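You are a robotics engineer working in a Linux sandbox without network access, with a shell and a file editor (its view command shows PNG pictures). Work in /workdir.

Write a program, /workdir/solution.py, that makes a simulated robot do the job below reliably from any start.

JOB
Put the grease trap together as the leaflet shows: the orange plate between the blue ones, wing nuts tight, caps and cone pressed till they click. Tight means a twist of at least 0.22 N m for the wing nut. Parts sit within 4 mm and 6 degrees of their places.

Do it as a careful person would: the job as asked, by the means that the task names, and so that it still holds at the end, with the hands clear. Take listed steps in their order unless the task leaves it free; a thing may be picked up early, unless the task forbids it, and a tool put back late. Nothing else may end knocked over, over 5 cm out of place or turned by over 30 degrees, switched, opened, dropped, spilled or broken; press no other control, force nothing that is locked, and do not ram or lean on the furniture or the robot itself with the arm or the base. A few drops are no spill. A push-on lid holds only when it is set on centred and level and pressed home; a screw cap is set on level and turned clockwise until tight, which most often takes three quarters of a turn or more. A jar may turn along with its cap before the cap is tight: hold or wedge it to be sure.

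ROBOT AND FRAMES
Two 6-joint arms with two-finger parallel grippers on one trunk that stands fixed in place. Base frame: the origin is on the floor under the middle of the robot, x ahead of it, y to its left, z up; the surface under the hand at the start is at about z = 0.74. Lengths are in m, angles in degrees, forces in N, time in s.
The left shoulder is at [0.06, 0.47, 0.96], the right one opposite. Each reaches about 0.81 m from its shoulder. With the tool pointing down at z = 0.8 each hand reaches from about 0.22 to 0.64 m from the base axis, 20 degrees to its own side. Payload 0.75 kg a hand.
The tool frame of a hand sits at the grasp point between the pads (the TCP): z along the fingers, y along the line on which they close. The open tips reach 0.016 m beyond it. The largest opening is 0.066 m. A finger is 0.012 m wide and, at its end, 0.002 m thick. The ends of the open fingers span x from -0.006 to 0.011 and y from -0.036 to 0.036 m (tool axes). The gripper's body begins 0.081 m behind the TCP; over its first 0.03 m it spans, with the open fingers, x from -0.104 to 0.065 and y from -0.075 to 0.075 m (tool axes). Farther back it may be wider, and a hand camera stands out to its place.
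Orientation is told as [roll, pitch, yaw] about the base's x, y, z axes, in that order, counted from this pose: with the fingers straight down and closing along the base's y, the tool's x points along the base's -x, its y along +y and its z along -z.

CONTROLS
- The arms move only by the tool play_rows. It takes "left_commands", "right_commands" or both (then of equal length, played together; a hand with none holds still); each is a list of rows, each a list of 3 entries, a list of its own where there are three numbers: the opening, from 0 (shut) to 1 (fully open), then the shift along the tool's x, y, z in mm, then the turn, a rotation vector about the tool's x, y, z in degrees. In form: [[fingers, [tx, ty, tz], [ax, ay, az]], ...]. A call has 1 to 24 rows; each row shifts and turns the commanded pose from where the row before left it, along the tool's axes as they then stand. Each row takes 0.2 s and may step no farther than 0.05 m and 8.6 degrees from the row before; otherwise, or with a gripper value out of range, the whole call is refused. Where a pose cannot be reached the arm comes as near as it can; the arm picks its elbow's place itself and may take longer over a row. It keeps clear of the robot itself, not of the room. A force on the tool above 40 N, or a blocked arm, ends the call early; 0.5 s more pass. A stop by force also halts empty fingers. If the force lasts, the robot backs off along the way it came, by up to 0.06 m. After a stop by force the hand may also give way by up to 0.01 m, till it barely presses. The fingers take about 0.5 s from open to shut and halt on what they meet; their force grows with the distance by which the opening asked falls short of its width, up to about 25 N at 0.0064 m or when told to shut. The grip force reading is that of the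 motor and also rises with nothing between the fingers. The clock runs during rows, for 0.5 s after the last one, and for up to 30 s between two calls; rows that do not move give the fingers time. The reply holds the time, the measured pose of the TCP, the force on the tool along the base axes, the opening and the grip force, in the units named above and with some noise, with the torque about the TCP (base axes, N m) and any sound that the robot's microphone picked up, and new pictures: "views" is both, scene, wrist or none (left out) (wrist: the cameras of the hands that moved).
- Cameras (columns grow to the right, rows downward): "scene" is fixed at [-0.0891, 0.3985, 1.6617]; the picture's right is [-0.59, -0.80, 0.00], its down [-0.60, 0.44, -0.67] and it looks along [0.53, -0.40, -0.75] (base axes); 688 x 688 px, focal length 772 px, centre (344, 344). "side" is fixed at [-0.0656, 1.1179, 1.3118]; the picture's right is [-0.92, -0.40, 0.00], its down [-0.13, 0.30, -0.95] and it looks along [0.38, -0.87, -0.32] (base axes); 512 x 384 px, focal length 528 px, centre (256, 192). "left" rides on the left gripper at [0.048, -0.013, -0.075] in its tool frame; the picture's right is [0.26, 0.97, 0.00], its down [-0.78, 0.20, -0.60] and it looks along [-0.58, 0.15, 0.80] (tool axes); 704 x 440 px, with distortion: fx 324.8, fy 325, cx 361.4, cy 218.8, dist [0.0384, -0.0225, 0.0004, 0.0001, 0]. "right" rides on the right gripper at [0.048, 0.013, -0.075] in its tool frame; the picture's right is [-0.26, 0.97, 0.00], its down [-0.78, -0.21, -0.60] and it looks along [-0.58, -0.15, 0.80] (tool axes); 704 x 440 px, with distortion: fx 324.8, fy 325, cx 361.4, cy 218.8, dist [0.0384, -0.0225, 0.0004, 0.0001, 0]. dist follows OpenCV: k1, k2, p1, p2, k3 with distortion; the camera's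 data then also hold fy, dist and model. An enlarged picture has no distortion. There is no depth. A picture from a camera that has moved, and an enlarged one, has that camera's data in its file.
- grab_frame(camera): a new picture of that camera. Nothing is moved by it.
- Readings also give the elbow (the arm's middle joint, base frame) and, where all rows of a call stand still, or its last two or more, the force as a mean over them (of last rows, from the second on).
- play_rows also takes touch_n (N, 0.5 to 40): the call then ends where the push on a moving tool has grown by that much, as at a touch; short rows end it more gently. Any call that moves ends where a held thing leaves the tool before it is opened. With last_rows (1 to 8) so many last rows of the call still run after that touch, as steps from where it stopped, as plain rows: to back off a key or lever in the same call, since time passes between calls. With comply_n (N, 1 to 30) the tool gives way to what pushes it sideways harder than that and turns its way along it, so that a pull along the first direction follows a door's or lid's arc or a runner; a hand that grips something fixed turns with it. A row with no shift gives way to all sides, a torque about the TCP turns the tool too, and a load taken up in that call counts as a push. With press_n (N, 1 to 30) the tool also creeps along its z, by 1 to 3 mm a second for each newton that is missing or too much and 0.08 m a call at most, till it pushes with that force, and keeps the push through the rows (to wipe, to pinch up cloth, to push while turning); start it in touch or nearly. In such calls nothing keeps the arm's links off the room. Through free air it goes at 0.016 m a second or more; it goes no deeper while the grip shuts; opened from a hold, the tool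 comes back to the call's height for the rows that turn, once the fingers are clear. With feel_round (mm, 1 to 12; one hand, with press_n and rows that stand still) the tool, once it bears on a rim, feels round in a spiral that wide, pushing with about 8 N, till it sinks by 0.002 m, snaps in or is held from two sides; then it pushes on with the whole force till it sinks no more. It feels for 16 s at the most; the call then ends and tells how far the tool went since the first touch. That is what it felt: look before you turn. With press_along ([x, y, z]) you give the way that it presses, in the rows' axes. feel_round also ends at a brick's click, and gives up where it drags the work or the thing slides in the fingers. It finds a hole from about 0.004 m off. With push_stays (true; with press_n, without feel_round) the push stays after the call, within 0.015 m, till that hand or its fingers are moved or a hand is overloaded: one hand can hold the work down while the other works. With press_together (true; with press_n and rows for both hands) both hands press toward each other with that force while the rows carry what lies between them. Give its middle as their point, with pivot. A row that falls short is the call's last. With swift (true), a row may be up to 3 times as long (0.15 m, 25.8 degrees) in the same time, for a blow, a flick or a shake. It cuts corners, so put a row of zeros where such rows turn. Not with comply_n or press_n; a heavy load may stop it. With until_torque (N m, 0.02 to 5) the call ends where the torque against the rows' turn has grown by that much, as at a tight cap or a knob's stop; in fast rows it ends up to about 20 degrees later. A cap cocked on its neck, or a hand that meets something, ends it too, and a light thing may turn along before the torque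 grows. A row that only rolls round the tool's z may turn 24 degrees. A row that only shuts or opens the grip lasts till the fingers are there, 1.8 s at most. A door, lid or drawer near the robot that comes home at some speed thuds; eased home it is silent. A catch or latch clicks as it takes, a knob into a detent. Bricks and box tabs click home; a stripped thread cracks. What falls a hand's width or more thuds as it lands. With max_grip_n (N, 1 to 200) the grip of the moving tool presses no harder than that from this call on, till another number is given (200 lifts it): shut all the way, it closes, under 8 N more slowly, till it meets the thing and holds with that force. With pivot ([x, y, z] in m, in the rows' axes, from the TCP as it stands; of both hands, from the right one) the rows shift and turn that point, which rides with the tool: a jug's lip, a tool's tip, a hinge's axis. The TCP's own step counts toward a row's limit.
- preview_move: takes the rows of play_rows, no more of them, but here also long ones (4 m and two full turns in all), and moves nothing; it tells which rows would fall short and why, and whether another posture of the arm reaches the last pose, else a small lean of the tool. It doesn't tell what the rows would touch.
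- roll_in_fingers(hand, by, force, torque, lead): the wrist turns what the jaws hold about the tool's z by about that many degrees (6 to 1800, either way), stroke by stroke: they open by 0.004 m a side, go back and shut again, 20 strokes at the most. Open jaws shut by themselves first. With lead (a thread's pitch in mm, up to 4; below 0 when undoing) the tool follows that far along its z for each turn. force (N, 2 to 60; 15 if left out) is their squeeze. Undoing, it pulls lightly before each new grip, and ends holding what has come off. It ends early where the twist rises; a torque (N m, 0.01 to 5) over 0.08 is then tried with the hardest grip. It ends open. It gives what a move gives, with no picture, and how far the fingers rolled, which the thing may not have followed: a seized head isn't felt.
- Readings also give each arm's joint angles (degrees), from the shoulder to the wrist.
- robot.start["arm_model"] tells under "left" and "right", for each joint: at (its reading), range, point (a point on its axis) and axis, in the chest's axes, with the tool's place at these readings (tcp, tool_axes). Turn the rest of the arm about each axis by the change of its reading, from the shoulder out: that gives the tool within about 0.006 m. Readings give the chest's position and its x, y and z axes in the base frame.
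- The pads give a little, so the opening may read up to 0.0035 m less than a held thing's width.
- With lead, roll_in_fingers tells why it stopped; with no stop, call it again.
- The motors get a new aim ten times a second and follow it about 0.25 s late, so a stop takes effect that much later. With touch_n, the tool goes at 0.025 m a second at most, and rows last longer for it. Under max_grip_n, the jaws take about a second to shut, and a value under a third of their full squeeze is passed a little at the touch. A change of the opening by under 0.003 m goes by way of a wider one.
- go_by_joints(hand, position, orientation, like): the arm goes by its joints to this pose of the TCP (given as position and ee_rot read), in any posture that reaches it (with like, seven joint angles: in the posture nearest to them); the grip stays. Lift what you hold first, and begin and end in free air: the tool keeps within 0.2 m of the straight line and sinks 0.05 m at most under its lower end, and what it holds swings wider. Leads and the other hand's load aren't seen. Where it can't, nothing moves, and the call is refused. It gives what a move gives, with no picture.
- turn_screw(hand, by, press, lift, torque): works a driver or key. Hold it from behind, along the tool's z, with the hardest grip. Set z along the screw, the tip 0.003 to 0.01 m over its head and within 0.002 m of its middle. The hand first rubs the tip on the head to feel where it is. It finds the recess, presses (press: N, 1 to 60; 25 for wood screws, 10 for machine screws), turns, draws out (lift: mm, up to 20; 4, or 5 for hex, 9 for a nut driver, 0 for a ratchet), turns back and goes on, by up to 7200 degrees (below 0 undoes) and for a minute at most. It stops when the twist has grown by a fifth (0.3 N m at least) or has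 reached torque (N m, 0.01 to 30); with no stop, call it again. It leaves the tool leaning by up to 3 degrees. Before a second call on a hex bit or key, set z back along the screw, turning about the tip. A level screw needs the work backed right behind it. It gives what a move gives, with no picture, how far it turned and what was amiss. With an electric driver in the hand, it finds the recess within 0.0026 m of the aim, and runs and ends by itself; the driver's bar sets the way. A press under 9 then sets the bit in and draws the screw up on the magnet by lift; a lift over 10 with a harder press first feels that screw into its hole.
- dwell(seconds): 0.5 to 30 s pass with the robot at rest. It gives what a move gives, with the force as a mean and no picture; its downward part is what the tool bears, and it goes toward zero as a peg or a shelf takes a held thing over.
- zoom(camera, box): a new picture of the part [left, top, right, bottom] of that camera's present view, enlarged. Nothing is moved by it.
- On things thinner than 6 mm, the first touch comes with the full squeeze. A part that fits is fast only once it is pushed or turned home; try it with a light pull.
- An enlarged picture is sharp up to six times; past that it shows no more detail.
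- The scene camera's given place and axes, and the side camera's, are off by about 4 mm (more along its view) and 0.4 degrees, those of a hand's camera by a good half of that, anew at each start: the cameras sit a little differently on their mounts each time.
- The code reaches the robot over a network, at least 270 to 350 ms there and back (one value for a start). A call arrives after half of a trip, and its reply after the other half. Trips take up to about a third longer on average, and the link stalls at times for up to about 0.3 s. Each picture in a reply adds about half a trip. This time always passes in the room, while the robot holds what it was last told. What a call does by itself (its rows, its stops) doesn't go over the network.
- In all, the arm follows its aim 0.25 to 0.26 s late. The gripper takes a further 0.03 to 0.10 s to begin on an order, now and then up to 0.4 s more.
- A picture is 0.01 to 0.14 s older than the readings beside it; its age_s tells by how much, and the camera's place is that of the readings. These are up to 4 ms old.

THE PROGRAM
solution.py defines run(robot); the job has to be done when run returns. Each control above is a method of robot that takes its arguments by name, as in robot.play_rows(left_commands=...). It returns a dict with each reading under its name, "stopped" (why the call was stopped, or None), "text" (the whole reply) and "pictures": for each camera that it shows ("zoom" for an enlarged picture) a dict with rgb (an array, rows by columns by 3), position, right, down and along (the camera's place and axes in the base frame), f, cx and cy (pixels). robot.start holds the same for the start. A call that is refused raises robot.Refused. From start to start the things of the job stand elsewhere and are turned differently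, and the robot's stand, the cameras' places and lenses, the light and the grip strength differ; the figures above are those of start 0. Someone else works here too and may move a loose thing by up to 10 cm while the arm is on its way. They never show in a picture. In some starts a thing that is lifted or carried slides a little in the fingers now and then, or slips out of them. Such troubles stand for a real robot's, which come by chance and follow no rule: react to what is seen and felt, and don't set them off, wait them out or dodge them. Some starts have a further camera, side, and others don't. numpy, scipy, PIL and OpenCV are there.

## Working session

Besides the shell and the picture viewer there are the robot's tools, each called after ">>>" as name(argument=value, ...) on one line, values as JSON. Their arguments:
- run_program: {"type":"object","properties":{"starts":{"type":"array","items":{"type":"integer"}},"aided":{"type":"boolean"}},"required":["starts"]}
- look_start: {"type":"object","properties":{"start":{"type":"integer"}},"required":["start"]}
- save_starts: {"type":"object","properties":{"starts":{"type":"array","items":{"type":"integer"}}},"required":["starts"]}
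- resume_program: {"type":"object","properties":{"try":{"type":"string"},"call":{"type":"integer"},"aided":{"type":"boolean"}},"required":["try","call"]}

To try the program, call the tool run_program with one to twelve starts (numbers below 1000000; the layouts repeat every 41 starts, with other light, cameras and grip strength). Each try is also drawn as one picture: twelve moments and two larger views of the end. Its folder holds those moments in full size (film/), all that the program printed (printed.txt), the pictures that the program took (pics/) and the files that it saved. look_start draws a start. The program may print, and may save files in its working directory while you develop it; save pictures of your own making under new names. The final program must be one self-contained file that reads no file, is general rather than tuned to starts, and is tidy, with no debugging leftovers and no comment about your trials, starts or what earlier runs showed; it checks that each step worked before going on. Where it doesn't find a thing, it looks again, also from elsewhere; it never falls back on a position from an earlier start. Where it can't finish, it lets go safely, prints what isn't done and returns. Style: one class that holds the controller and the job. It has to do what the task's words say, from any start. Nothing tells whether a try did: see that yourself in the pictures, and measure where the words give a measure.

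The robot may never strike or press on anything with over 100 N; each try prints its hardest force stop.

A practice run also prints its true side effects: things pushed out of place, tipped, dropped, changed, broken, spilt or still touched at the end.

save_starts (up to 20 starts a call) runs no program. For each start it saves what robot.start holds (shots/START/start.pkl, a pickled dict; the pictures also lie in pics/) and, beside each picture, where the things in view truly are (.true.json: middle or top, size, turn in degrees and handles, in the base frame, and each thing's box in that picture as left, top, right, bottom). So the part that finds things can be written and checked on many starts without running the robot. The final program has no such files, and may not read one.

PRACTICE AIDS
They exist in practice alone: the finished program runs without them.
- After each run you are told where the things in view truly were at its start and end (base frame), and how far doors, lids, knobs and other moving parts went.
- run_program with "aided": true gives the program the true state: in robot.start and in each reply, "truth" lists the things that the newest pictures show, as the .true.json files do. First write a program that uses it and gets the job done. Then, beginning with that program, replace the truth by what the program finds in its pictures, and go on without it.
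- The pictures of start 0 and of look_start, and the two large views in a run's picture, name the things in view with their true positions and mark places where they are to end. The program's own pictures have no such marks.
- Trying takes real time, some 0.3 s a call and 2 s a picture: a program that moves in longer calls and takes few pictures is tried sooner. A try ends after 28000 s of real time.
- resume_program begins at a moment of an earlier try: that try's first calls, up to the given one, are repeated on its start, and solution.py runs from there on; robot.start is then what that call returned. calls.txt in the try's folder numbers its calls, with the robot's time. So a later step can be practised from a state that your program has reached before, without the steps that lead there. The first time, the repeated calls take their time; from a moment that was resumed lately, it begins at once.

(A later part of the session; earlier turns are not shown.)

```bash
cd /workdir && ls && wc -l src/*.py && ls runs | tail -5
```

```text
dev
pics
runs
shots
solution.py
src
start0
tmp
    19 src/0_head.py
   107 src/a_geometry.py
   104 src/b_arm.py
    86 src/c_mesh.py
    70 src/d_parts.py
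   210 src/e_vision.py
   185 src/e_where.py
   433 src/f_plan.py
   267 src/g_core.py
   103 src/h_look.py
   160 src/i_find.py
   145 src/j_handle.py
   202 src/k_fit.py
   124 src/l_job.py
     2 src/z_run.py
  2217 total
028_start1
029_start1
030_start1
031_start2
031_start3
```

```bash
cd /workdir && cat src/0_head.py src/a_geometry.py src/b_arm.py src/c_mesh.py src/d_parts.py
```

```text
"""Puts the grease trap together with two soft arms and their cameras."""
import math
from functools import lru_cache
from itertools import islice
from types import SimpleNamespace as Record

import cv2
import numpy as np
from scipy.linalg import block_diag
from scipy.spatial import ConvexHull, cKDTree
from scipy.spatial.transform import Rotation

BENCH = 0.74
NOTHING, STEEL, GREY, WHITE, BLACK, YELLOW, BLUE, ORANGE, GREEN, RED, WOOD, PAPER = range(12)
PAINTS = np.array([(125, 125, 127), (125, 125, 123), (120, 120, 125), (230, 230, 226), (38, 38, 38),
                   (215, 175, 35), (50, 100, 190), (215, 100, 35), (60, 120, 75), (230, 55, 45), (140, 105, 65),
                   (215, 208, 195)], np.float32)


# ---------------------------------------------------------------- rigid motions

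def rx(deg):
    c, s = math.cos(math.radians(deg)), math.sin(math.radians(deg))
    return np.array([[1, 0, 0], [0, c, -s], [0, s, c]])


def ry(deg):
    c, s = math.cos(math.radians(deg)), math.sin(math.radians(deg))
    return np.array([[c, 0, s], [0, 1, 0], [-s, 0, c]])


def rz(deg):
    c, s = math.cos(math.radians(deg)), math.sin(math.radians(deg))
    return np.array([[c, -s, 0], [s, c, 0], [0, 0, 1]])


def frame(at=(0, 0, 0), axes=None):
    T = np.eye(4)
    T[:3, 3] = at
    if axes is not None:
        T[:3, :3] = axes
    return T


def inv(T):
    return frame(-T[:3, :3].T @ T[:3, 3], T[:3, :3].T)


def apply(T, points):
    return np.asarray(points, float) @ T[:3, :3].T + T[:3, 3]


def shifted(T, by):
    return frame(T[:3, 3] + by, T[:3, :3])


def lifted(T, by):
    return shifted(T, [0, 0, by])


def distance(A, B):
    return float(np.linalg.norm(A[:3, 3] - B[:3, 3]))


def rotation(vector):
    return cv2.Rodrigues(np.asarray(vector, float))[0]


def turn_of(R):
    return Rotation.from_matrix(R).as_rotvec()


def twist(step, pivot):
    """The motion that shifts by step[:3] and turns by step[3:] (radians) about the pivot."""
    R = rotation(step[3:])
    return frame(pivot - R @ pivot + step[:3], R)


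def difference(A, B):
    """The shift and turn (radians), in base axes, that bring B onto A."""
    return np.r_[A[:3, 3] - B[:3, 3], turn_of(A[:3, :3] @ B[:3, :3].T)]


def blend(A, B, share):
    return twist(difference(B, A) * share, A[:3, 3]) @ A


def eased(count):
    """Shares up to 1 that start and end gently."""
    return 0.5 - 0.5 * np.cos(np.pi * np.arange(1, count + 1) / count)


def rolled(pose, angle, step):
    """Poses that turn about their own z axis by the angle, in steps of that size at most."""
    count = int(abs(angle) / step) + 1
    return [pose @ frame(axes=rz(angle * k / count)) for k in range(1, count + 1)]


def level_pose(seen, local):
    """The pose on the bench that brings two local points nearest to where they are seen."""
    seen, local = np.array(seen), np.array(local)
    turn = rz(np.degrees(math.atan2(*(seen[1] - seen[0])[1::-1]) - math.atan2(*(local[1] - local[0])[1::-1])))
    return frame([*(seen.mean(0) - turn @ local.mean(0))[:2], BENCH], turn)


def heading(T):
    return math.degrees(math.atan2(T[1, 0], T[0, 0]))


def lean_of(T):
    return math.degrees(math.acos(np.clip(T[2, 2], -1, 1)))


def wrap(deg, period=360.0):
    return (deg + period / 2) % period - period / 2


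def spread(shift, turn):
    """Standard deviations of a pose (m, degrees; one number or one per axis) as a 6 x 6 root."""
    return np.diag(np.r_[np.broadcast_to(shift, 3), np.radians(np.broadcast_to(turn, 3))])


def carried(pose, pivot):
    """Turns a small shift and turn in a pose's own frame into one in base axes about the pivot."""
    R = pose[:3, :3]
    return np.block([[R, np.cross(np.eye(3), pose[:3, 3] - pivot) @ R], [np.zeros((3, 3)), R]])
# ---------------------------------------------------------------- the arms

HANDS = ("left", "right")
SIDE = {"left": 1, "right": -1}
OTHER = {"left": "right", "right": "left"}
SHOULDER = {"left": np.array([0.06, 0.47, 0.96]), "right": np.array([0.06, -0.47, 0.96])}
UPPER_ARM, FOREARM, HAND_LENGTH, REACH, WIDEST = np.array([0.06, 0, 0.3]), 0.3, 0.1997, 0.597, 0.066
LIMITS = np.array([(-170, 170), (-100, 68), (4, 172), (-170, 170), (12, 123), (-171, 171)])
STIFFNESS = np.array([43, 265, 227, 10.4, 37, 10.4])
SLUGGISH = np.array([0, 0, 0, 2.5, 0, 0])
DOWN = np.diag([-1.0, 1, -1])
FLANGE = ry(90)
LOCAL_ERROR = spread(0.0009, 0.28)


def chain(hand, q):
    """The tool's pose at these joint angles (degrees), and a point on and the direction of each axis."""
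    waist = rz(q[0])
    upper = waist @ ry(q[1])
    fore = upper @ ry(q[2] - 90)
    wrung = fore @ rx(q[3])
    bent = wrung @ ry(q[4])
    shoulder = SHOULDER[hand]
    elbow = shoulder + upper @ UPPER_ARM
    wrist = elbow + fore[:, 0] * FOREARM
    return Record(tool=frame(wrist + bent[:, 0] * HAND_LENGTH, bent @ rx(q[5]) @ FLANGE), links=(upper, fore, wrung),
                  points=np.array([shoulder, shoulder, elbow, elbow, wrist, wrist]),
                  axes=np.array([waist[:, 2], upper[:, 1], fore[:, 1], fore[:, 0], bent[:, 1], bent[:, 0]]))


def wrist_of(hand, tool):
    return tool[:3, 3] - tool[:3, 2] * HAND_LENGTH - SHOULDER[hand]


def joints_for(hand, tool):
    """Joint angles with the elbow up; the arm is stretched toward a pose that lies too far."""
    wrist, upper = wrist_of(hand, tool), np.linalg.norm(UPPER_ARM)
    bend = math.acos(np.clip((wrist @ wrist - upper ** 2 - FOREARM ** 2) / (2 * upper * FOREARM), -1, 1))
    crook = math.atan2(UPPER_ARM[0], UPPER_ARM[2])
    lift = (math.atan2(math.hypot(wrist[0], wrist[1]), wrist[2]) - crook
            - math.atan2(FOREARM * math.sin(bend), upper + FOREARM * math.cos(bend)))
    waist, lift, bend = np.degrees([math.atan2(wrist[1], wrist[0]), lift, bend + crook])
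    M = (rz(waist) @ ry(lift + bend - 90)).T @ tool[:3, :3] @ FLANGE.T
    return np.r_[waist, lift, bend, np.degrees([math.atan2(M[1, 0], -M[2, 0]), math.acos(np.clip(M[0, 0], -1, 1)),
                                                math.atan2(M[0, 1], M[0, 2])])]


def travel_left(q):
    """How far (degrees) the joint that is nearest to its limit may still go."""
    return np.min(np.minimum(q - LIMITS[:, 0], LIMITS[:, 1] - q))


def jacobian(arm):
    return np.c_[np.cross(arm.axes, arm.tool[:3, 3] - arm.points), arm.axes].T


def weight_torques(arm):
    """Rough torques (N m) that the arm's own weight puts on its joints."""
    masses = ((8, (arm.points[1] + arm.points[2]) / 2, 2), (7, (arm.points[2] + arm.points[4]) / 2, 3),
              (9, apply(arm.tool, [-0.015, 0, -0.1]), 6))
    return sum(np.sum(arm.axes * np.cross(at - arm.points, [0, 0, -weight]), 1) * (np.arange(6) < carried)
               for weight, at, carried in masses)


def attitude(azimuth, tilt=0.0):
    """Tool axes with the fingers closing level, across `azimuth`, and their tips swung out along it."""
    return rz(azimuth) @ ry(-tilt) @ DOWN


def drawn_in(hand, tool, reach=0.603):
    """The pose, drawn level toward the shoulder if it lies too far."""
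    wrist = wrist_of(hand, tool)
    far, most = math.hypot(wrist[0], wrist[1]), math.sqrt(max(reach ** 2 - wrist[2] ** 2, 0.01))
    return shifted(tool, wrist * [1, 1, 0] * min(most / far - 1, 0))


def corners(x, y, z):
    return np.array([(a, b, c) for a in x for b in y for c in z]) / 1000


BLADE = np.vstack([corners((-27.5, 24.4), (7, 33), [-59]), corners((-1.3, 8.7), (0, 0.8), [16.5])])


def finger_pieces(opening):
    """Both fingers as convex pieces in the tool's frame: the blades first, then their roots."""
    knuckle = np.vstack([corners([17.6 + 10 * math.cos(a)], (7, 27), [-48.8 + 10 * math.sin(a)])
                         for a in np.radians(np.arange(-30, 151, 30))])
    return [(piece + [0, opening / 2, 0]) * [1, k, 1]
            for piece in (BLADE, knuckle, corners((-28, 21.5), (7, 27), (-74, -48))) for k in (1, -1)]


def body_pieces(hand):
    """The gripper's rail, its two camera housings and its motor, in the tool's frame."""
    return [corners((-33, 33), (-75, 75), (-112, -78)), corners((-108, -30), (-26, 26), (-145, -85)),
            corners((28, 68), np.array([-35, 9]) * SIDE[hand], (-108, -66)), corners((-32, 32), (-34, 34), (-220, -110))]


def link_pieces(arm):
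    """The upper arm and forearm as boxes in the base frame."""
    upper, fore, wrung = arm.links
    return [apply(frame(arm.points[1], upper), corners((-30, 30), (-55, 55), (-90, 330))),
            apply(frame(arm.points[2], upper), corners((-90, 30), (-55, 55), (-32, 32))),
            apply(frame(arm.points[2], fore), corners((-25, 200), (-52, 52), (-30, 30))),
            apply(frame(arm.points[4], wrung), corners((-120, 20), (-36, 36), (-28, 28)))]
# ---------------------------------------------------------------- meshes (given in mm)

def loft(rings, paint):
    """A closed solid through rings of points that run anticlockwise about the way they are stacked."""
    rings = np.array(rings, float) / 1000
    m, n = rings.shape[:2]
    faces = []
    for i in range(m - 1):
        for j in range(n):
            a, b = i * n + j, i * n + (j + 1) % n
            faces += [(a, b, b + n), (a, b + n, a + n)]
    top = (m - 1) * n
    for j in range(1, n - 1):
        faces += [(0, j + 1, j), (top, top + j, top + j + 1)]
    return rings.reshape(-1, 3), np.array(faces), paint


def prism(outline, axis, low, high, paint):
    """A convex outline over the two axes that follow `axis`, drawn out along it."""
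    outline = np.array(outline, float)
    if cv2.contourArea(outline.astype(np.float32), True) < 0:
        outline = outline[::-1]
    rings = [np.roll(np.c_[np.full(len(outline), h), outline], axis, 1) for h in sorted((low, high))]
    return loft(rings, paint)


def slab(x, y, z, paint):
    return prism([(x[0], y[0]), (x[1], y[0]), (x[1], y[1]), (x[0], y[1])], 2, *z, paint)


def lathe(profile, paint, x=0.0, sides=32):
    """A round solid about an upright axis; the (radius, height) profile runs up outside, down inside."""
    a = np.arange(sides) * 2 * np.pi / sides
    return loft([np.c_[x + r * np.cos(a), r * np.sin(a), np.full(sides, z)] for r, z in profile], paint)


def tub(profile, paint):
    """A box with round corners through (half length, half width, corner radius, height) rings."""
    a = np.radians(np.repeat([0, 90, 180, 270], 4) + np.tile([0, 30, 60, 90], 4))
    sx, sy = np.repeat([1, -1, -1, 1], 4), np.repeat([1, 1, -1, -1], 4)
    return loft([np.c_[sx * (x - r) + r * np.cos(a), sy * (y - r) + r * np.sin(a), np.full(16, z)]
                 for x, y, r, z in profile], paint)


def rounded(x, y, corner, z, radius, angles):
    """Rings for a tub's edge that is rounded about this height, at angles counted up from the outside."""
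    return [(x - inset, y - inset, max(corner - inset, 0.1), z + radius * math.sin(a))
            for a in np.radians(angles) for inset in [radius * (1 - math.cos(a))]]


def block(x, y, z, radius, paint):
    """A box with round edges."""
    return tub(rounded(x, y, radius, z[0] + radius, radius, (-90, -60, -30, 0))
               + rounded(x, y, radius, z[1] - radius, radius, (0, 30, 60, 90)), paint)


def surface(points, faces, step):
    """Points spread over triangles, about `step` apart."""
    corner = points[faces]
    area = np.linalg.norm(np.cross(corner[:, 1] - corner[:, 0], corner[:, 2] - corner[:, 0]), axis=1) / 2
    corner = np.repeat(corner, (4 * area / step ** 2).astype(int) + 2, 0)
    shares = np.random.default_rng(0).dirichlet([0.7] * 3, len(corner))
    cloud = np.vstack([points, np.einsum("nk,nkc->nc", shares, corner)])
    return cloud[np.unique(np.rint(cloud / step).astype(int) @ [1, 2000, 2000 ** 2], return_index=True)[1]]


def mesh(*solids):
    """Joins solids, and lists their edges with the two faces that meet in each."""
    starts = np.cumsum([0] + [len(s[0]) for s in solids])
    points = np.vstack([s[0] for s in solids])
    faces = np.vstack([s[1] + k for s, k in zip(solids, starts)])
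    paints = np.concatenate([np.full(len(s[1]), s[2]) for s in solids])
    corner = points[faces]
    normals = np.cross(corner[:, 1] - corner[:, 0], corner[:, 2] - corner[:, 0])
    normals /= np.linalg.norm(normals, axis=1, keepdims=True) + 1e-15
    ends = np.sort(np.stack([faces, np.roll(faces, -1, 1)], 2).reshape(-1, 2), 1)
    order = np.lexsort(ends.T)
    ends, beside = ends[order][::2], (order // 3).reshape(-1, 2)
    bend = np.sum(normals[beside[:, 0]] * normals[beside[:, 1]], 1)
    real = bend < 0.9999
    return Record(points=points, faces=faces, paints=paints, normals=normals,
                  ends=ends[real], beside=beside[real], sharp=bend[real] < 0.8,
                  low=points.min(0), high=points.max(0), middle=(points.min(0) + points.max(0)) / 2,
                  radius=np.linalg.norm(points[:, :2], axis=1).max(),
                  cloud=surface(points, faces, 0.01), tree=cKDTree(surface(points, faces, 0.002)))

# ---------------------------------------------------------------- the parts (mm, origin under the middle)

SLOTS = {"baffle in": -45, "weir": 5, "baffle out": 55}
RIM, FLOOR, LEDGE, STUD, SOCKET, INLET, LID = 118.2, 9, 43.5, 152, 98, -92.9, 4.8
BEAD = (0, 36, 72, 108, 144, 180)


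def tank_mesh():
    spout = [(15 * math.cos(a), 30.7 + 15 * math.sin(a)) for a in np.radians(np.arange(0, 360, 18))]
    solids = [tub([(133.6, 74.3, 3.5, 0), (134.2, 74.9, 4, 0.6), *rounded(134.2, 74.9, 4, RIM - 1.1, 1.3, BEAD),
                   (131.6, 72.3, 1.4, FLOOR)], STEEL),
              lathe([(21, FLOOR), (21, 30.3), (16.5, 30.3), (16.5, FLOOR + 0.3)], WHITE, SOCKET),
              slab((-114.8, 114.8), (-75, -74), (56.3, 92.4), PAPER), prism(spout, 0, 134, 163, WHITE)]
    for k in (-1, 1):
        solids += [slab((134 * k, 167.8 * k), (-29.8, 29.8), (115.5, RIM), STEEL),
                   lathe([(3.6, RIM), (3.6, 136), (2.6, 137)], STEEL, STUD * k, 12),
                   slab((-131.6, -53.5), (58.2 * k, 72.3 * k), (40, LEDGE), STEEL)]
        solids += [prism([(FLOOR, x + 2.4 * m), (107.4, x + 2.4 * m), (114.2, x + 6 * m), (114.2, x + 8.5 * m),
                          (FLOOR, x + 8.5 * m)], 1, 65.1 * k, 72.3 * k, STEEL) for x in SLOTS.values() for m in (-1, 1)]
    return mesh(*solids)


def lid_mesh():
    return mesh(slab((-168, 168), (-76.8, 76.8), (0, LID), GREEN),
                tub([(35, 8, 2.5, LID), *rounded(35, 8, 2.5, 30, 2.5, (0, 30, 60, 90))], GREEN),
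                lathe([(13.2, LID), (13.2, 16.2), (8.5, 16.2), (8.5, LID + 0.1)], GREEN, SOCKET),
                lathe([(21, LID), (21, 20.8), (18, 20.8), (16.5, 19.3), (16.5, LID + 0.1)], GREEN, INLET))


def basket_mesh():
    return mesh(tub([*rounded(35.9, 69, 5.5, 2.5, 2.5, (-90, -60, -30, 0)), *rounded(35.9, 69, 5.5, 57, 1.9, BEAD),
                     (32.1, 65.2, 1.7, 5)], YELLOW), block(33.6, 6.2, (49.3, 67.6), 2, YELLOW))


def plate_mesh(paint, *panes):
    return mesh(block(6, 21, (85, 105.6), 2, paint), *[slab((-1.5, 1.5), y, z, paint) for y, z in panes])


def nut_mesh():
    wing = [(1, 8.8), (12.7, 20.8), (21.8, 20.5), (23.6, 15.1), (14.4, 7.4)]
    return mesh(lathe([(9.5, 0), (9.5, 14.9), (4.2, 14.9), (4.2, 1)], BLACK, sides=24),
                *[prism([(z, x * k) for z, x in wing], 1, -2.7, 2.7, BLACK) for k in (-1, 1)])


def open_fingers_mesh():
    rings = BLADE.reshape(2, 4, 3)[:, [0, 2, 3, 1]] * 1000 + [0, WIDEST * 500, 0]
    return mesh(loft(rings, BLACK), loft(rings[:, ::-1] * [1, -1, 1], BLACK))


OPEN_FINGERS = open_fingers_mesh()
SHAPES = {
    "tank": tank_mesh(), "lid": lid_mesh(), "basket": basket_mesh(), "nut": nut_mesh(),
    "baffle": plate_mesh(BLUE, ((-70.7, 70.7), (25, 105)), ((-70.7, -56.6), (0, 25)), ((56.6, 70.7), (0, 25))),
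    "weir": plate_mesh(ORANGE, ((-70.7, 70.7), (0, 70)), ((-70.7, -56.6), (70, 105)), ((56.6, 70.7), (70, 105)),
                       ((-20, 20), (70, 86))),
    "pipe": mesh(lathe([(14.6, 0), (15.5, 1.4), (15.5, 68.2), (19.6, 68.2), (19.6, 73), (15.5, 73), (15.5, 85.2),
                        (12.5, 85.2), (12.5, 1)], WHITE)),
    "cap": mesh(lathe([(16.2, 12.2), (16.2, 0), (20.4, 0), (20.4, 14.6), (20.13, 15.6), (19.4, 16.33), (18.4, 16.6)], RED)),
    "vent": mesh(lathe([(14, 11.5), (14, 0), (17.7, 0), (17.7, 16.2), (16.6, 17.7)], BLACK)),
    "cone": mesh(lathe([(14.9, 0), (15.9, 1.5), (15.9, 22), (26, 38), (26, 56), (22.4, 56), (22.4, 39), (12, 22),
                        (12, 1)], GREY)),
    "rack": mesh(slab((-80, 80), (-75, 75), (0, 7.5), WOOD),
                 *[prism([(7.5, x + 2 * m), (47, x + 2 * m), (54.7, x + 5.7 * m), (54.7, x + 8.1 * m), (7.5, x + 8.1 * m)],
                         1, 52 * k, 74 * k, WOOD) for x in (-55, 0, 55) for m in (-1, 1) for k in (-1, 1)]),
}
RACK_SLOTS = [frame([x, 0, 0.008]) for x in (0.055, 0, -0.055)]


def joined(*bodies):
    return mesh(*[(apply(pose, shape.points), shape.faces, shape.paints) for shape, pose in bodies])
```

```bash
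cd /workdir && cat src/e_vision.py src/e_where.py
```

```text
# ---------------------------------------------------------------- pictures

SIGHT_ERROR, SHAPE_ERROR = spread(0.0002, 0.1), 0.00015


def view_of(picture):
    """A picture without distortion, as log colours, with its camera's pose and lens."""
    axes = np.column_stack([picture["right"], picture["down"], picture["along"]])
    rgb = np.ascontiguousarray(picture["rgb"])
    return Record(rgb=rgb, smooth=cv2.GaussianBlur(rgb.astype(np.float32), (0, 0), 0.8),
                  pose=frame(picture["position"], Rotation.from_matrix(axes).as_matrix()),
                  f=float(picture["f"]), centre=np.array([picture["cx"], picture["cy"]]) - 0.5,
                  size=np.array(rgb.shape[1::-1]), blind=np.zeros(rgb.shape[:2], np.uint8))


def project(view, points):
    back = inv(view.pose)
    local = back[:3, :3] @ np.reshape(points, (-1, 3)).T + back[:3, 3:]
    pixels = local[:2] * (view.f / np.maximum(local[2], 1e-3)) + view.centre[:, None]
    return pixels.T.reshape(*np.shape(points)[:-1], 2)


def blot(view, pieces, margin):
    """Marks as blind what lies behind convex pieces, given by their corners."""
    cover = np.zeros_like(view.blind)
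    for corners in pieces:
        depth = apply(inv(view.pose), corners)[:, 2] - 0.004
        i, j = np.nonzero((depth[:, None] > 0) & (depth <= 0))
        cuts = corners[i] + (corners[j] - corners[i]) * (depth[i] / (depth[i] - depth[j]))[:, None]
        if depth.max() > 0:
            pixels = np.clip(project(view, np.vstack([corners[depth > 0], cuts])), -3e4, 3e4)
            cv2.fillConvexPoly(cover, cv2.convexHull(np.rint(pixels).astype(np.int32)), 1)
    view.blind |= cv2.dilate(cover, np.ones((2 * margin + 1,) * 2, np.uint8))


def ground(view, pixel, height):
    """Where the ray through a pixel meets a level plane."""
    ray = view.pose[:3, :3] @ np.r_[(np.asarray(pixel) - view.centre) / view.f, 1]
    return view.pose[:3, 3] + ray * (height - view.pose[2, 3]) / min(ray[2], -1e-3)


def cast(view, bodies, pixels):
    """Depth, paint, normal and body of the first surface behind each pixel."""
    rays = np.c_[(pixels - view.centre) / view.f, np.ones(len(pixels))].astype(np.float32)
    hit = Record(depth=np.full(len(rays), np.inf), paint=np.full(len(rays), NOTHING),
                 normal=np.zeros((len(rays), 3)), body=np.full(len(rays), -1))
    for number, (shape, pose) in enumerate(bodies):
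        T = inv(view.pose) @ pose
        points = apply(T, shape.points)
        near = np.arange(len(rays))
        if points[:, 2].min() > 0:
            flat = points[:, :2] / points[:, 2:]
            near = near[((rays[:, :2] >= flat.min(0)) & (rays[:, :2] <= flat.max(0))).all(1)]
        if not len(near):
            continue
        corner = points[shape.faces]
        sides = np.cross(corner, np.roll(corner, -1, 1))
        volume = np.sum(sides[:, 0] * corner[:, 2], 1)
        front = np.flatnonzero(volume < 0)
        sides = sides[front]
        planes = sides.astype(np.float32)
        inside = rays[near] @ planes[:, 0].T <= 0
        inside &= rays[near] @ planes[:, 1].T <= 0
        i, j = np.nonzero(inside)
        i = near[i]
        third = np.sum(rays[i] * planes[j, 2], 1) <= 0
        i, j = i[third], j[third]
        depth = volume[front[j]] / np.minimum(np.sum(rays[i] * sides[j].sum(1), 1), -1e-15)
        order = np.argsort(-depth)
        order = order[depth[order] < hit.depth[i[order]]]
        i, face = i[order], front[j[order]]
        hit.depth[i], hit.paint[i], hit.body[i] = depth[order], shape.paints[face], number
        hit.normal[i] = shape.normals[face] @ T[:3, :3].T
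    return hit


def contour(view, shape, pose, others=(), count=500):
    """Points on the edges of a shape that the view shows, with the paint on either side."""
    points = apply(pose, shape.points)
    eye = view.pose[:3, 3]
    normals = shape.normals @ pose[:3, :3].T
    facing = np.sum(normals * (eye - points[shape.faces[:, 0]]), 1) > 0
    one, two = facing[shape.beside].T
    depth = (points - eye) @ view.pose[:3, 2]
    edges = np.flatnonzero(((one != two) | (one & shape.sharp)) & (depth[shape.ends].min(1) > 0.01))
    a, b = (project(view, points[shape.ends[edges, k]]) for k in (0, 1))
    length = np.linalg.norm(b - a, axis=1) + 1e-9
    shown = length * ((np.maximum(a, b) > 0) & (np.minimum(a, b) < view.size)).all(1)
    total = np.cumsum(shown)
    marks = np.arange(1.0, total[-1] if len(total) else 0, max(3.0, np.minimum(shown, 700).sum() / (2 * count)))
    k = np.searchsorted(total, marks)
    share = (total[k] - marks) / length[k]
    ends = shape.ends[edges[k]]
    share = share / depth[ends[:, 1]] / (share / depth[ends[:, 1]] + (1 - share) / depth[ends[:, 0]])
    at = points[ends[:, 0]] + share[:, None] * (points[ends[:, 1]] - points[ends[:, 0]])
    pixel, across = project(view, at), (b - a)[k, ::-1] * [1, -1] / length[k, None]
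    within = np.flatnonzero(((pixel > 4) & (pixel < view.size - 5)).all(1))
    within = within[view.blind[tuple(pixel[within].astype(int).T[::-1])] == 0]
    at, pixel, across, ends, share = (v[within] for v in (at, pixel, across, ends, share))
    hit = cast(view, [(shape, pose), *others], np.vstack([pixel - 0.6 * across, pixel + 0.6 * across]))
    n, own = len(at), (at - eye) @ view.pose[:3, 2]
    depth, paint, body = hit.depth.reshape(2, n), hit.paint.reshape(2, n), hit.body.reshape(2, n)
    slack = 0.0005 + 4 * own / view.f
    seen = (depth > own - slack).all(0) & (body == 0).any(0)
    flush = ((np.sum(hit.normal[:n] * hit.normal[n:], 1) > 0.9) & (paint[0] == paint[1])
             & (depth < own + 3 * slack).all(0))
    keep = seen & ~flush
    return Record(at=at[keep], pixel=pixel[keep], across=across[keep], paint=paint[:, keep],
                  ends=ends[keep], share=share[keep], noise=np.hypot(0.6, SHAPE_ERROR * view.f / own[keep]))


def colours(rgb):
    """Log brightness and two log colour ratios."""
    r, g, b = np.moveaxis(np.log(np.asarray(rgb, np.float32) + 12), -1, 0)
    return np.stack([np.log(np.sum(rgb, -1) / 3 + 12), (r - g) * 0.707, (r + g - 2 * b) * 0.408], -1)


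def crossings(view, line, reach):
    """For each contour point, the offsets (px) and merits of the picture's edges that cross its normal."""
    steps = np.arange(-reach - 2, reach + 3, dtype=np.float32)
    along = line.across[:, ::-1] * [1, -1]
    rgb = 0
    for side in (-2, 0, 2):
        grid = (line.pixel + side * along)[:, None] + steps[None, :, None] * line.across[:, None]
        rgb = rgb + cv2.remap(view.smooth, grid.astype(np.float32), None, cv2.INTER_LINEAR,
                              borderMode=cv2.BORDER_REPLICATE) / 3
    slope, level = rgb[:, 2:] - rgb[:, :-2], (rgb[:, 2:] + rgb[:, :-2]) / 2
    change = colours(level + slope / 2) - colours(level - slope / 2)
    expected = colours(PAINTS[line.paint[1]]) - colours(PAINTS[line.paint[0]])
    hue = np.linalg.norm(expected[:, 1:], axis=1)[:, None]
    tint = np.maximum(np.einsum("nlc,nc->nl", change[..., 1:], expected[:, 1:]) / (hue + 1e-6), 0)
    light = change[..., 0]
    grey = np.where(np.abs(expected[:, :1]) > 0.45, np.maximum(light * np.sign(expected[:, :1]), 0), np.abs(light))
    strength = np.where(hue > 0.25, tint + np.minimum(np.abs(light), 3 * tint), grey)
    steepness = np.linalg.norm(slope, axis=2)
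    low, mid, high = steepness[:, :-2], steepness[:, 1:-1], steepness[:, 2:]
    merit = np.where((mid > low) & (mid >= high), strength[:, 1:-1], 0)
    grid = (line.pixel[:, None] + steps[None, 2:-2, None] * line.across[:, None]).astype(np.float32)
    merit[cv2.remap(view.blind, grid, None, cv2.INTER_NEAREST) > 0] = 0
    offset = steps[2:-2] + np.clip((high - low) / (2 * (2 * mid - low - high) + 1e-9), -0.5, 0.5)
    merit = merit ** 2 / (merit ** 2 + np.where(hue > 0.25, 0.15, 0.07) ** 2)
    return offset, merit


def leverage(view, line, pivot):
    """Pixels that each contour point moves along its normal for a shift and turn about the pivot."""
    local = apply(inv(view.pose), line.at)
    pull = np.c_[line.across, -np.sum(line.across * local[:, :2], 1) / local[:, 2]] * view.f / local[:, 2:]
    pull = pull @ view.pose[:3, :3].T
    return np.c_[pull, np.cross(line.at - pivot, pull)]


def scatter_search(gain, merit, start, width):
    """The best of many trial steps, drawn ever closer round the leading ones."""
    random = np.random.default_rng(0)
    pick = np.linspace(0, len(gain) - 1, min(len(gain), 350)).astype(int)
    gain, reach = gain[pick], merit.shape[1] // 2
    trials = random.standard_normal((2500, len(start))) * width
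    trials[0] = 0
    scale = max(np.sqrt(np.mean(np.sum(gain ** 2, 1))) * width, 1.0)
    shape = np.linalg.cholesky(np.linalg.inv(gain.T @ gain / len(gain) + np.eye(len(start)) * (scale / width) ** 2 / 9))
    for blur in np.geomspace(max(scale / 5, 1.5), 1.2, 5):
        span = int(2.5 * blur)
        table = np.zeros((len(pick), 2 * (reach + span) + 3), np.float32)
        for k in range(-span, span + 1):
            part = table[:, 1 + span + k:1 + span + k + merit.shape[1]]
            np.maximum(part, merit[pick] * math.exp(-0.5 * (k / blur) ** 2), out=part)
        column = np.clip(np.rint(trials @ gain.T).astype(int) + reach + span + 1, 0, table.shape[1] - 1)
        score = table[np.arange(len(pick)), column].mean(1) - 0.004 * np.sum((start + trials) ** 2, 1)
        best = trials[np.argsort(-score)[:40]]
        trials = np.vstack([best, np.repeat(best, 30, 0) + random.standard_normal((1200, len(start))) @ shape.T * blur * 0.7])
    return best[0]


def fit(views, shape, guess, root, others=(), pivot=None, rounds=3):
    """The pose near `guess` at which the shape's edges lie on those of the pictures.

    `root` is the root of the guess's covariance about the pivot. The result holds the pose, the share
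    of edge points that found an edge (match), their number, and what the pictures tell (information).
    """
    pivot = guess[:3, 3] if pivot is None else pivot
    root = root[:, np.abs(root).sum(0) > 0]
    z = np.zeros(root.shape[1])
    result = Record(pose=guess, match=0.0, count=0, information=np.zeros((6, 6)), step=np.zeros(6))
    for stage in range(rounds):
        pose = twist(root @ z, pivot) @ guess
        lines = [(v, contour(v, shape, pose, others)) for v in views]
        lines = [(v, line) for v, line in lines if len(line.at)]
        if sum(len(line.at) for _, line in lines) < 12:
            return result
        lever = np.vstack([leverage(v, line, pivot + root[:3] @ z) for v, line in lines])
        gain = lever @ root
        width = 1.0 if stage == 0 else 0.25
        search = stage < rounds - 1
        reach = int(np.clip(2.6 * width * np.sqrt(np.mean(np.sum(gain ** 2, 1))), 6, 110)) if search else 6
        offset, merit = (np.vstack(v) for v in zip(*[crossings(v, line, reach) for v, line in lines]))
        step = scatter_search(gain, merit, z, width) if search else np.zeros_like(z)
        rows, noise = np.arange(len(gain)), np.concatenate([line.noise for _, line in lines])
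        for blur in (2.0, 1.6, 1.3, 1.1, 1.0, 1.0):
            miss = offset - (gain @ step)[:, None]
            vote = merit * np.exp(-0.5 * (miss / (2.1 * noise[:, None] * blur)) ** 2)
            best = vote.argmax(1)
            weight = vote[rows, best] / (noise ** 2 * max(1.0, len(gain) / 100))
            normal = gain.T * weight @ gain + np.eye(len(z))
            step = step + np.linalg.solve(normal, gain.T @ (weight * miss[rows, best]) - (z + step))
        z = z + step
        result = Record(pose=twist(root @ z, pivot) @ guess, match=float(vote[rows, best].mean()), count=len(gain),
                        information=lever.T * weight @ lever, step=root @ z)
    return result

# ---------------------------------------------------------------- searching a picture

WORK_AREA = np.array([[0.18, -0.85], [0.9, 0.75]])
FIND_ERROR = spread([0.007, 0.007, 0.00015], [0.05, 0.05, 6])
THINGS = ("tank", "rack", "lid", "basket", "baffle in", "baffle out", "weir", "cone", "cap", "pipe", "vent",
          "nut in", "nut out")
UPRIGHT = np.eye(4)
FALL_ERROR = spread([0.007, 0.007, 0.006], 8)
PERIODS = {"tank": 360, "rack": 360, "lid": 180, "basket": 180, "baffle": 180, "weir": 180, "nut": 180}
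PLATE_TUMBLES = ((87.5, 0), (65, 0), (40, 0), (18, 0))
TUMBLES = {"baffle": PLATE_TUMBLES, "weir": PLATE_TUMBLES, "basket": ((90, 0), (35, 0), (0, 25)),
           "lid": ((0, 0), (18, 0), (0, 22), (0, 48)), "pipe": ((86.5, 0), (180, 0)), "cone": ((77, 0), (180, 0)),
           "cap": ((90, 0), (180, 0)), "vent": ((90, 0), (180, 0)), "nut": ((0, 90), (0, 139), (0, 180))}
LOOKOUTS = {hand: [frame([x, y * SIDE[hand], 0.99], attitude(azimuth * SIDE[hand], -10))
                   for x, y, azimuth in ((0.33, 0.12, -25), (0.33, 0.42, 0), (0.48, 0.25, -60))] for hand in HANDS}


def sort_of(name):
    return name.split()[0]


def shape_of(name):
    return SHAPES[sort_of(name)]


def tumbled(name):
    """The ways in which a fallen part may lie on the bench, the one on its side first."""
    rests = [frame(axes=rx(roll) @ ry(pitch)) for pitch, roll in TUMBLES[sort_of(name)]]
    clouds = [apply(rest, shape_of(name).points) for rest in rests]
    return [shifted(rest, -np.r_[(points.min(0) + points.max(0))[:2] / 2, points[:, 2].min()])
            for rest, points in zip(rests, clouds)]


def box_round(shape, pose, margin=0.01):
    return apply(pose, corners(*np.c_[shape.low - margin, shape.high + margin] * 1000))


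def lookout_for(hand, point):
    """A pose from which a hand's camera sees a point from close by."""
    azimuth = math.degrees(math.atan2(*(point - SHOULDER[hand])[1::-1]))
    at = np.r_[point[:2], max(point[2] + 0.11, 0.9)] - rz(azimuth) @ [0.06, 0, 0]
    return drawn_in(hand, frame(at, attitude(azimuth)), 0.58)


def area_grid(area, step, height=BENCH):
    spots = np.mgrid[area[0, 0]:area[1, 0]:step, area[0, 1]:area[1, 1]:step].reshape(2, -1).T
    return np.c_[spots, np.full(len(spots), height)]


def sample(view, table, points, layer=None):
    """What a table over the picture's pixels holds at these points; its frame stands for all outside."""
    pixels = project(view, points)
    column, row = (np.clip(pixels[..., k] + 0.5, 0, view.size[k] - 1).astype(np.int32) for k in (0, 1))
    return table[row, column] if layer is None else table[layer, row, column]


def unseen(view):
    mask = np.ones(view.blind.shape, bool)
    mask[2:-2, 2:-2] = view.blind[2:-2, 2:-2] > 0
    return mask


def paint_tables(view, paints):
    """How well each pixel suits each of these paints, judged against the colour of the bench."""
    colour = colours(view.smooth)
    spots = area_grid(np.array([[0.3, -0.55], [0.7, 0.55]]), 0.01)
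    bench = sample(view, colour, spots)[~sample(view, unseen(view), spots)]
    bench = bench[np.linalg.norm(bench[:, 1:], axis=1) < 0.25]
    colour = colour - (np.median(bench, 0) if len(bench) > 20 else colours(PAINTS[NOTHING]))
    tables = np.zeros((len(PAINTS), *view.blind.shape), np.float32)
    for paint in paints:
        light, *tint = colours(PAINTS[paint]) - colours(PAINTS[NOTHING])
        depth = np.linalg.norm(tint)
        share = np.clip(colour[..., 1:] @ tint / (depth ** 2 + 1e-6), 0.55, 1.5)[..., None]
        table = np.exp(-np.sum((colour[..., 1:] - share * tint) ** 2, -1) / (0.09 + 0.15 * depth) ** 2)
        if depth < 0.2 and abs(light) > 0.3:
            table *= np.clip(colour[..., 0] / (0.35 * light) * 0.8 + 0.2, 0, 1)
        tables[paint] = np.where(unseen(view), 0.4, table)
    return tables


def likeness(view, tables, shape, pose, others):
    """How well the picture's colours suit a shape where the other things leave it in sight."""
    pixels = project(view, apply(pose, shape.middle + 0.9 * (shape.cloud[::len(shape.cloud) // 150 + 1] - shape.middle)))
    pixels = pixels[((pixels > 0) & (pixels < view.size - 1)).all(1)]
    hit = cast(view, [(shape, pose), *others], pixels)
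    column, row = pixels[hit.body == 0].astype(int).T
    return tables[hit.paint[hit.body == 0], row, column].sum() / (len(row) + 10)


def edge_tables(view, tolerance):
    """For eight directions, how much of an edge runs across each within so many pixels of each pixel."""
    colour = colours(view.smooth).astype(np.float32)
    gx, gy = (cv2.Sobel(colour, cv2.CV_32F, *order, scale=0.25) for order in ((1, 0), (0, 1)))
    difference_, product = np.sum(gx * gx - gy * gy, -1), np.sum(2 * gx * gy, -1)
    power = np.hypot(difference_, product)
    steepness, angle = np.sqrt(power), np.arctan2(product, difference_)
    ridge = steepness > 0.75 * cv2.dilate(steepness, np.ones((3, 3)))
    strength = ridge * power / (power + 0.06 ** 2)
    disc = cv2.getStructuringElement(cv2.MORPH_ELLIPSE, (2 * tolerance + 1,) * 2)
    tables = np.array([cv2.GaussianBlur(cv2.dilate(strength * np.maximum(np.cos(angle - k * np.pi / 4), 0) ** 2, disc),
                                        (0, 0), 0.4 * tolerance) for k in range(8)])
    return np.where(unseen(view), 0.2, tables - 0.35 * np.roll(tables, 4, 0)).astype(np.float32)


def template(shape, pose, eye, edges=70, patches=24):
    """Edge points with their directions and surface points with their paints, as seen from an eye on the x axis."""
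    middle = apply(pose, shape.middle)
    along = (middle - eye) / np.linalg.norm(middle - eye)
    view = Record(pose=frame(eye, np.c_[[0, 1, 0], np.cross(along, [0, 1, 0]), along]), centre=np.full(2, 150.0),
                  f=min(np.linalg.norm(middle - eye) * 230 / np.linalg.norm(shape.high - shape.low), 3000),
                  size=np.full(2, 300), blind=np.zeros((300, 300), np.uint8))
    line = contour(view, shape, pose, count=150)
    pick = np.linspace(0, len(line.at) - 1, edges).astype(int)
    tangent = np.diff(apply(pose, shape.points)[line.ends[pick]], axis=1)[:, 0]
    pixels = np.random.default_rng(0).uniform(30, 270, (400, 2))
    hit = cast(view, [(shape, pose)], pixels)
    rarity = 1 / np.sqrt(np.bincount(hit.paint)[hit.paint])
    chosen = np.argsort(-(hit.body == 0).astype(float) * rarity * np.linspace(1, 0, len(pixels)))[:patches]
    chosen = chosen[hit.body[chosen] == 0]
    rays = np.c_[(pixels[chosen] - view.centre) / view.f, np.ones(len(chosen))]
    return Record(at=line.at[pick], tangent=tangent / np.linalg.norm(tangent, axis=1, keepdims=True),
                  patches=apply(view.pose, rays * hit.depth[chosen, None]), paints=hit.paint[chosen])


def search(view, shape, period, area, rest, count=3):
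    """The likeliest poses of a shape that lies on the bench as `rest` says and repeats every `period` degrees."""
    radius = np.linalg.norm(apply(rest, shape.points)[:, :2], axis=1).max()
    step = float(np.clip(0.09 * radius, 0.003, 0.011))
    spots = area_grid(area, step)
    spots = spots[~sample(view, unseen(view), spots + apply(rest, shape.middle) * [0, 0, 1])]
    if not len(spots):
        return []
    toward = view.pose[:3, 3] - spots
    span = np.hypot(toward[:, 0], toward[:, 1])
    depth = np.median(toward @ -view.pose[:3, 2])
    paints = paint_tables(view, np.unique(shape.paints))
    edges = edge_tables(view, max(int(0.75 * step * view.f / depth), 1))
    facing = (toward[:, 0] + 1j * toward[:, 1]) / span

    def placed(points, which):
        flat = facing[which, None] * (points[:, 0] + 1j * points[:, 1])
        return np.stack([spots[which, :1] + flat.real, spots[which, 1:2] + flat.imag, spots[which, 2:] + points[:, 2]], -1)

    def colour_score(pattern, which, every):
        return sample(view, paints, placed(pattern.patches[::every], which), pattern.paints[::every]).mean(1)

    def edge_score(pattern, which, every):
        at = placed(pattern.at[::every], which)
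        run = project(view, placed((pattern.at + 0.002 * pattern.tangent)[::every], which)) - project(view, at)
        return sample(view, edges, at, np.rint(np.arctan2(run[..., 0], -run[..., 1]) * 8 / np.pi).astype(int) % 8).mean(1)

    found = []
    slope = np.arctan2(toward[:, 2], span)
    bands = (slope - slope.min()) // 0.45
    for band in np.unique(bands):
        within = np.flatnonzero(bands == band)
        eye = np.array([np.median(span[within]), 0, toward[0, 2]])
        for turn in np.linspace(0, period, max(int(math.radians(period) * radius / step / 1.5), 1), endpoint=False):
            pattern = template(shape, frame(axes=rz(turn)) @ rest, eye)
            which = within[colour_score(pattern, within, 5) > 0.3]
            which = which[np.argsort(-edge_score(pattern, which, 6))[:40 + len(which) // 12]]
            score = colour_score(pattern, which, 1) * edge_score(pattern, which, 1)
            found += [(score[k], which[k], turn) for k in np.argsort(-score)[:60] if score[k] > 0.15]
    best = []
    for score, k, turn in sorted(found, reverse=True):
        pose = frame(spots[k], rz(np.degrees(np.angle(facing[k])) + turn)) @ rest
        if len(best) < count and all(distance(pose, other.pose) > 0.6 * radius for other in best):
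            best.append(Record(pose=pose, score=score))
    return best


def bench_edge(view, area, axis, sense):
    """How far the bench is seen to go on beyond one side of an area that is known to lie on it."""
    colour, hidden = colours(view.smooth), unseen(view)
    line = np.full((80, 3), BENCH)
    line[:, 1 - axis] = np.linspace(*area[:, 1 - axis], len(line))
    half = 0.004 * np.eye(3)[axis]
    for edge in area[int(sense > 0), axis] + sense * np.arange(0, 0.3, 0.003):
        line[:, axis] = edge
        shown = ~(sample(view, hidden, line - half) | sample(view, hidden, line + half))
        change = sample(view, colour, line[shown] + half) - sample(view, colour, line[shown] - half)
        if shown.sum() < 12 or np.linalg.norm(np.median(change, 0)) > 0.08:
            break
    return edge
```

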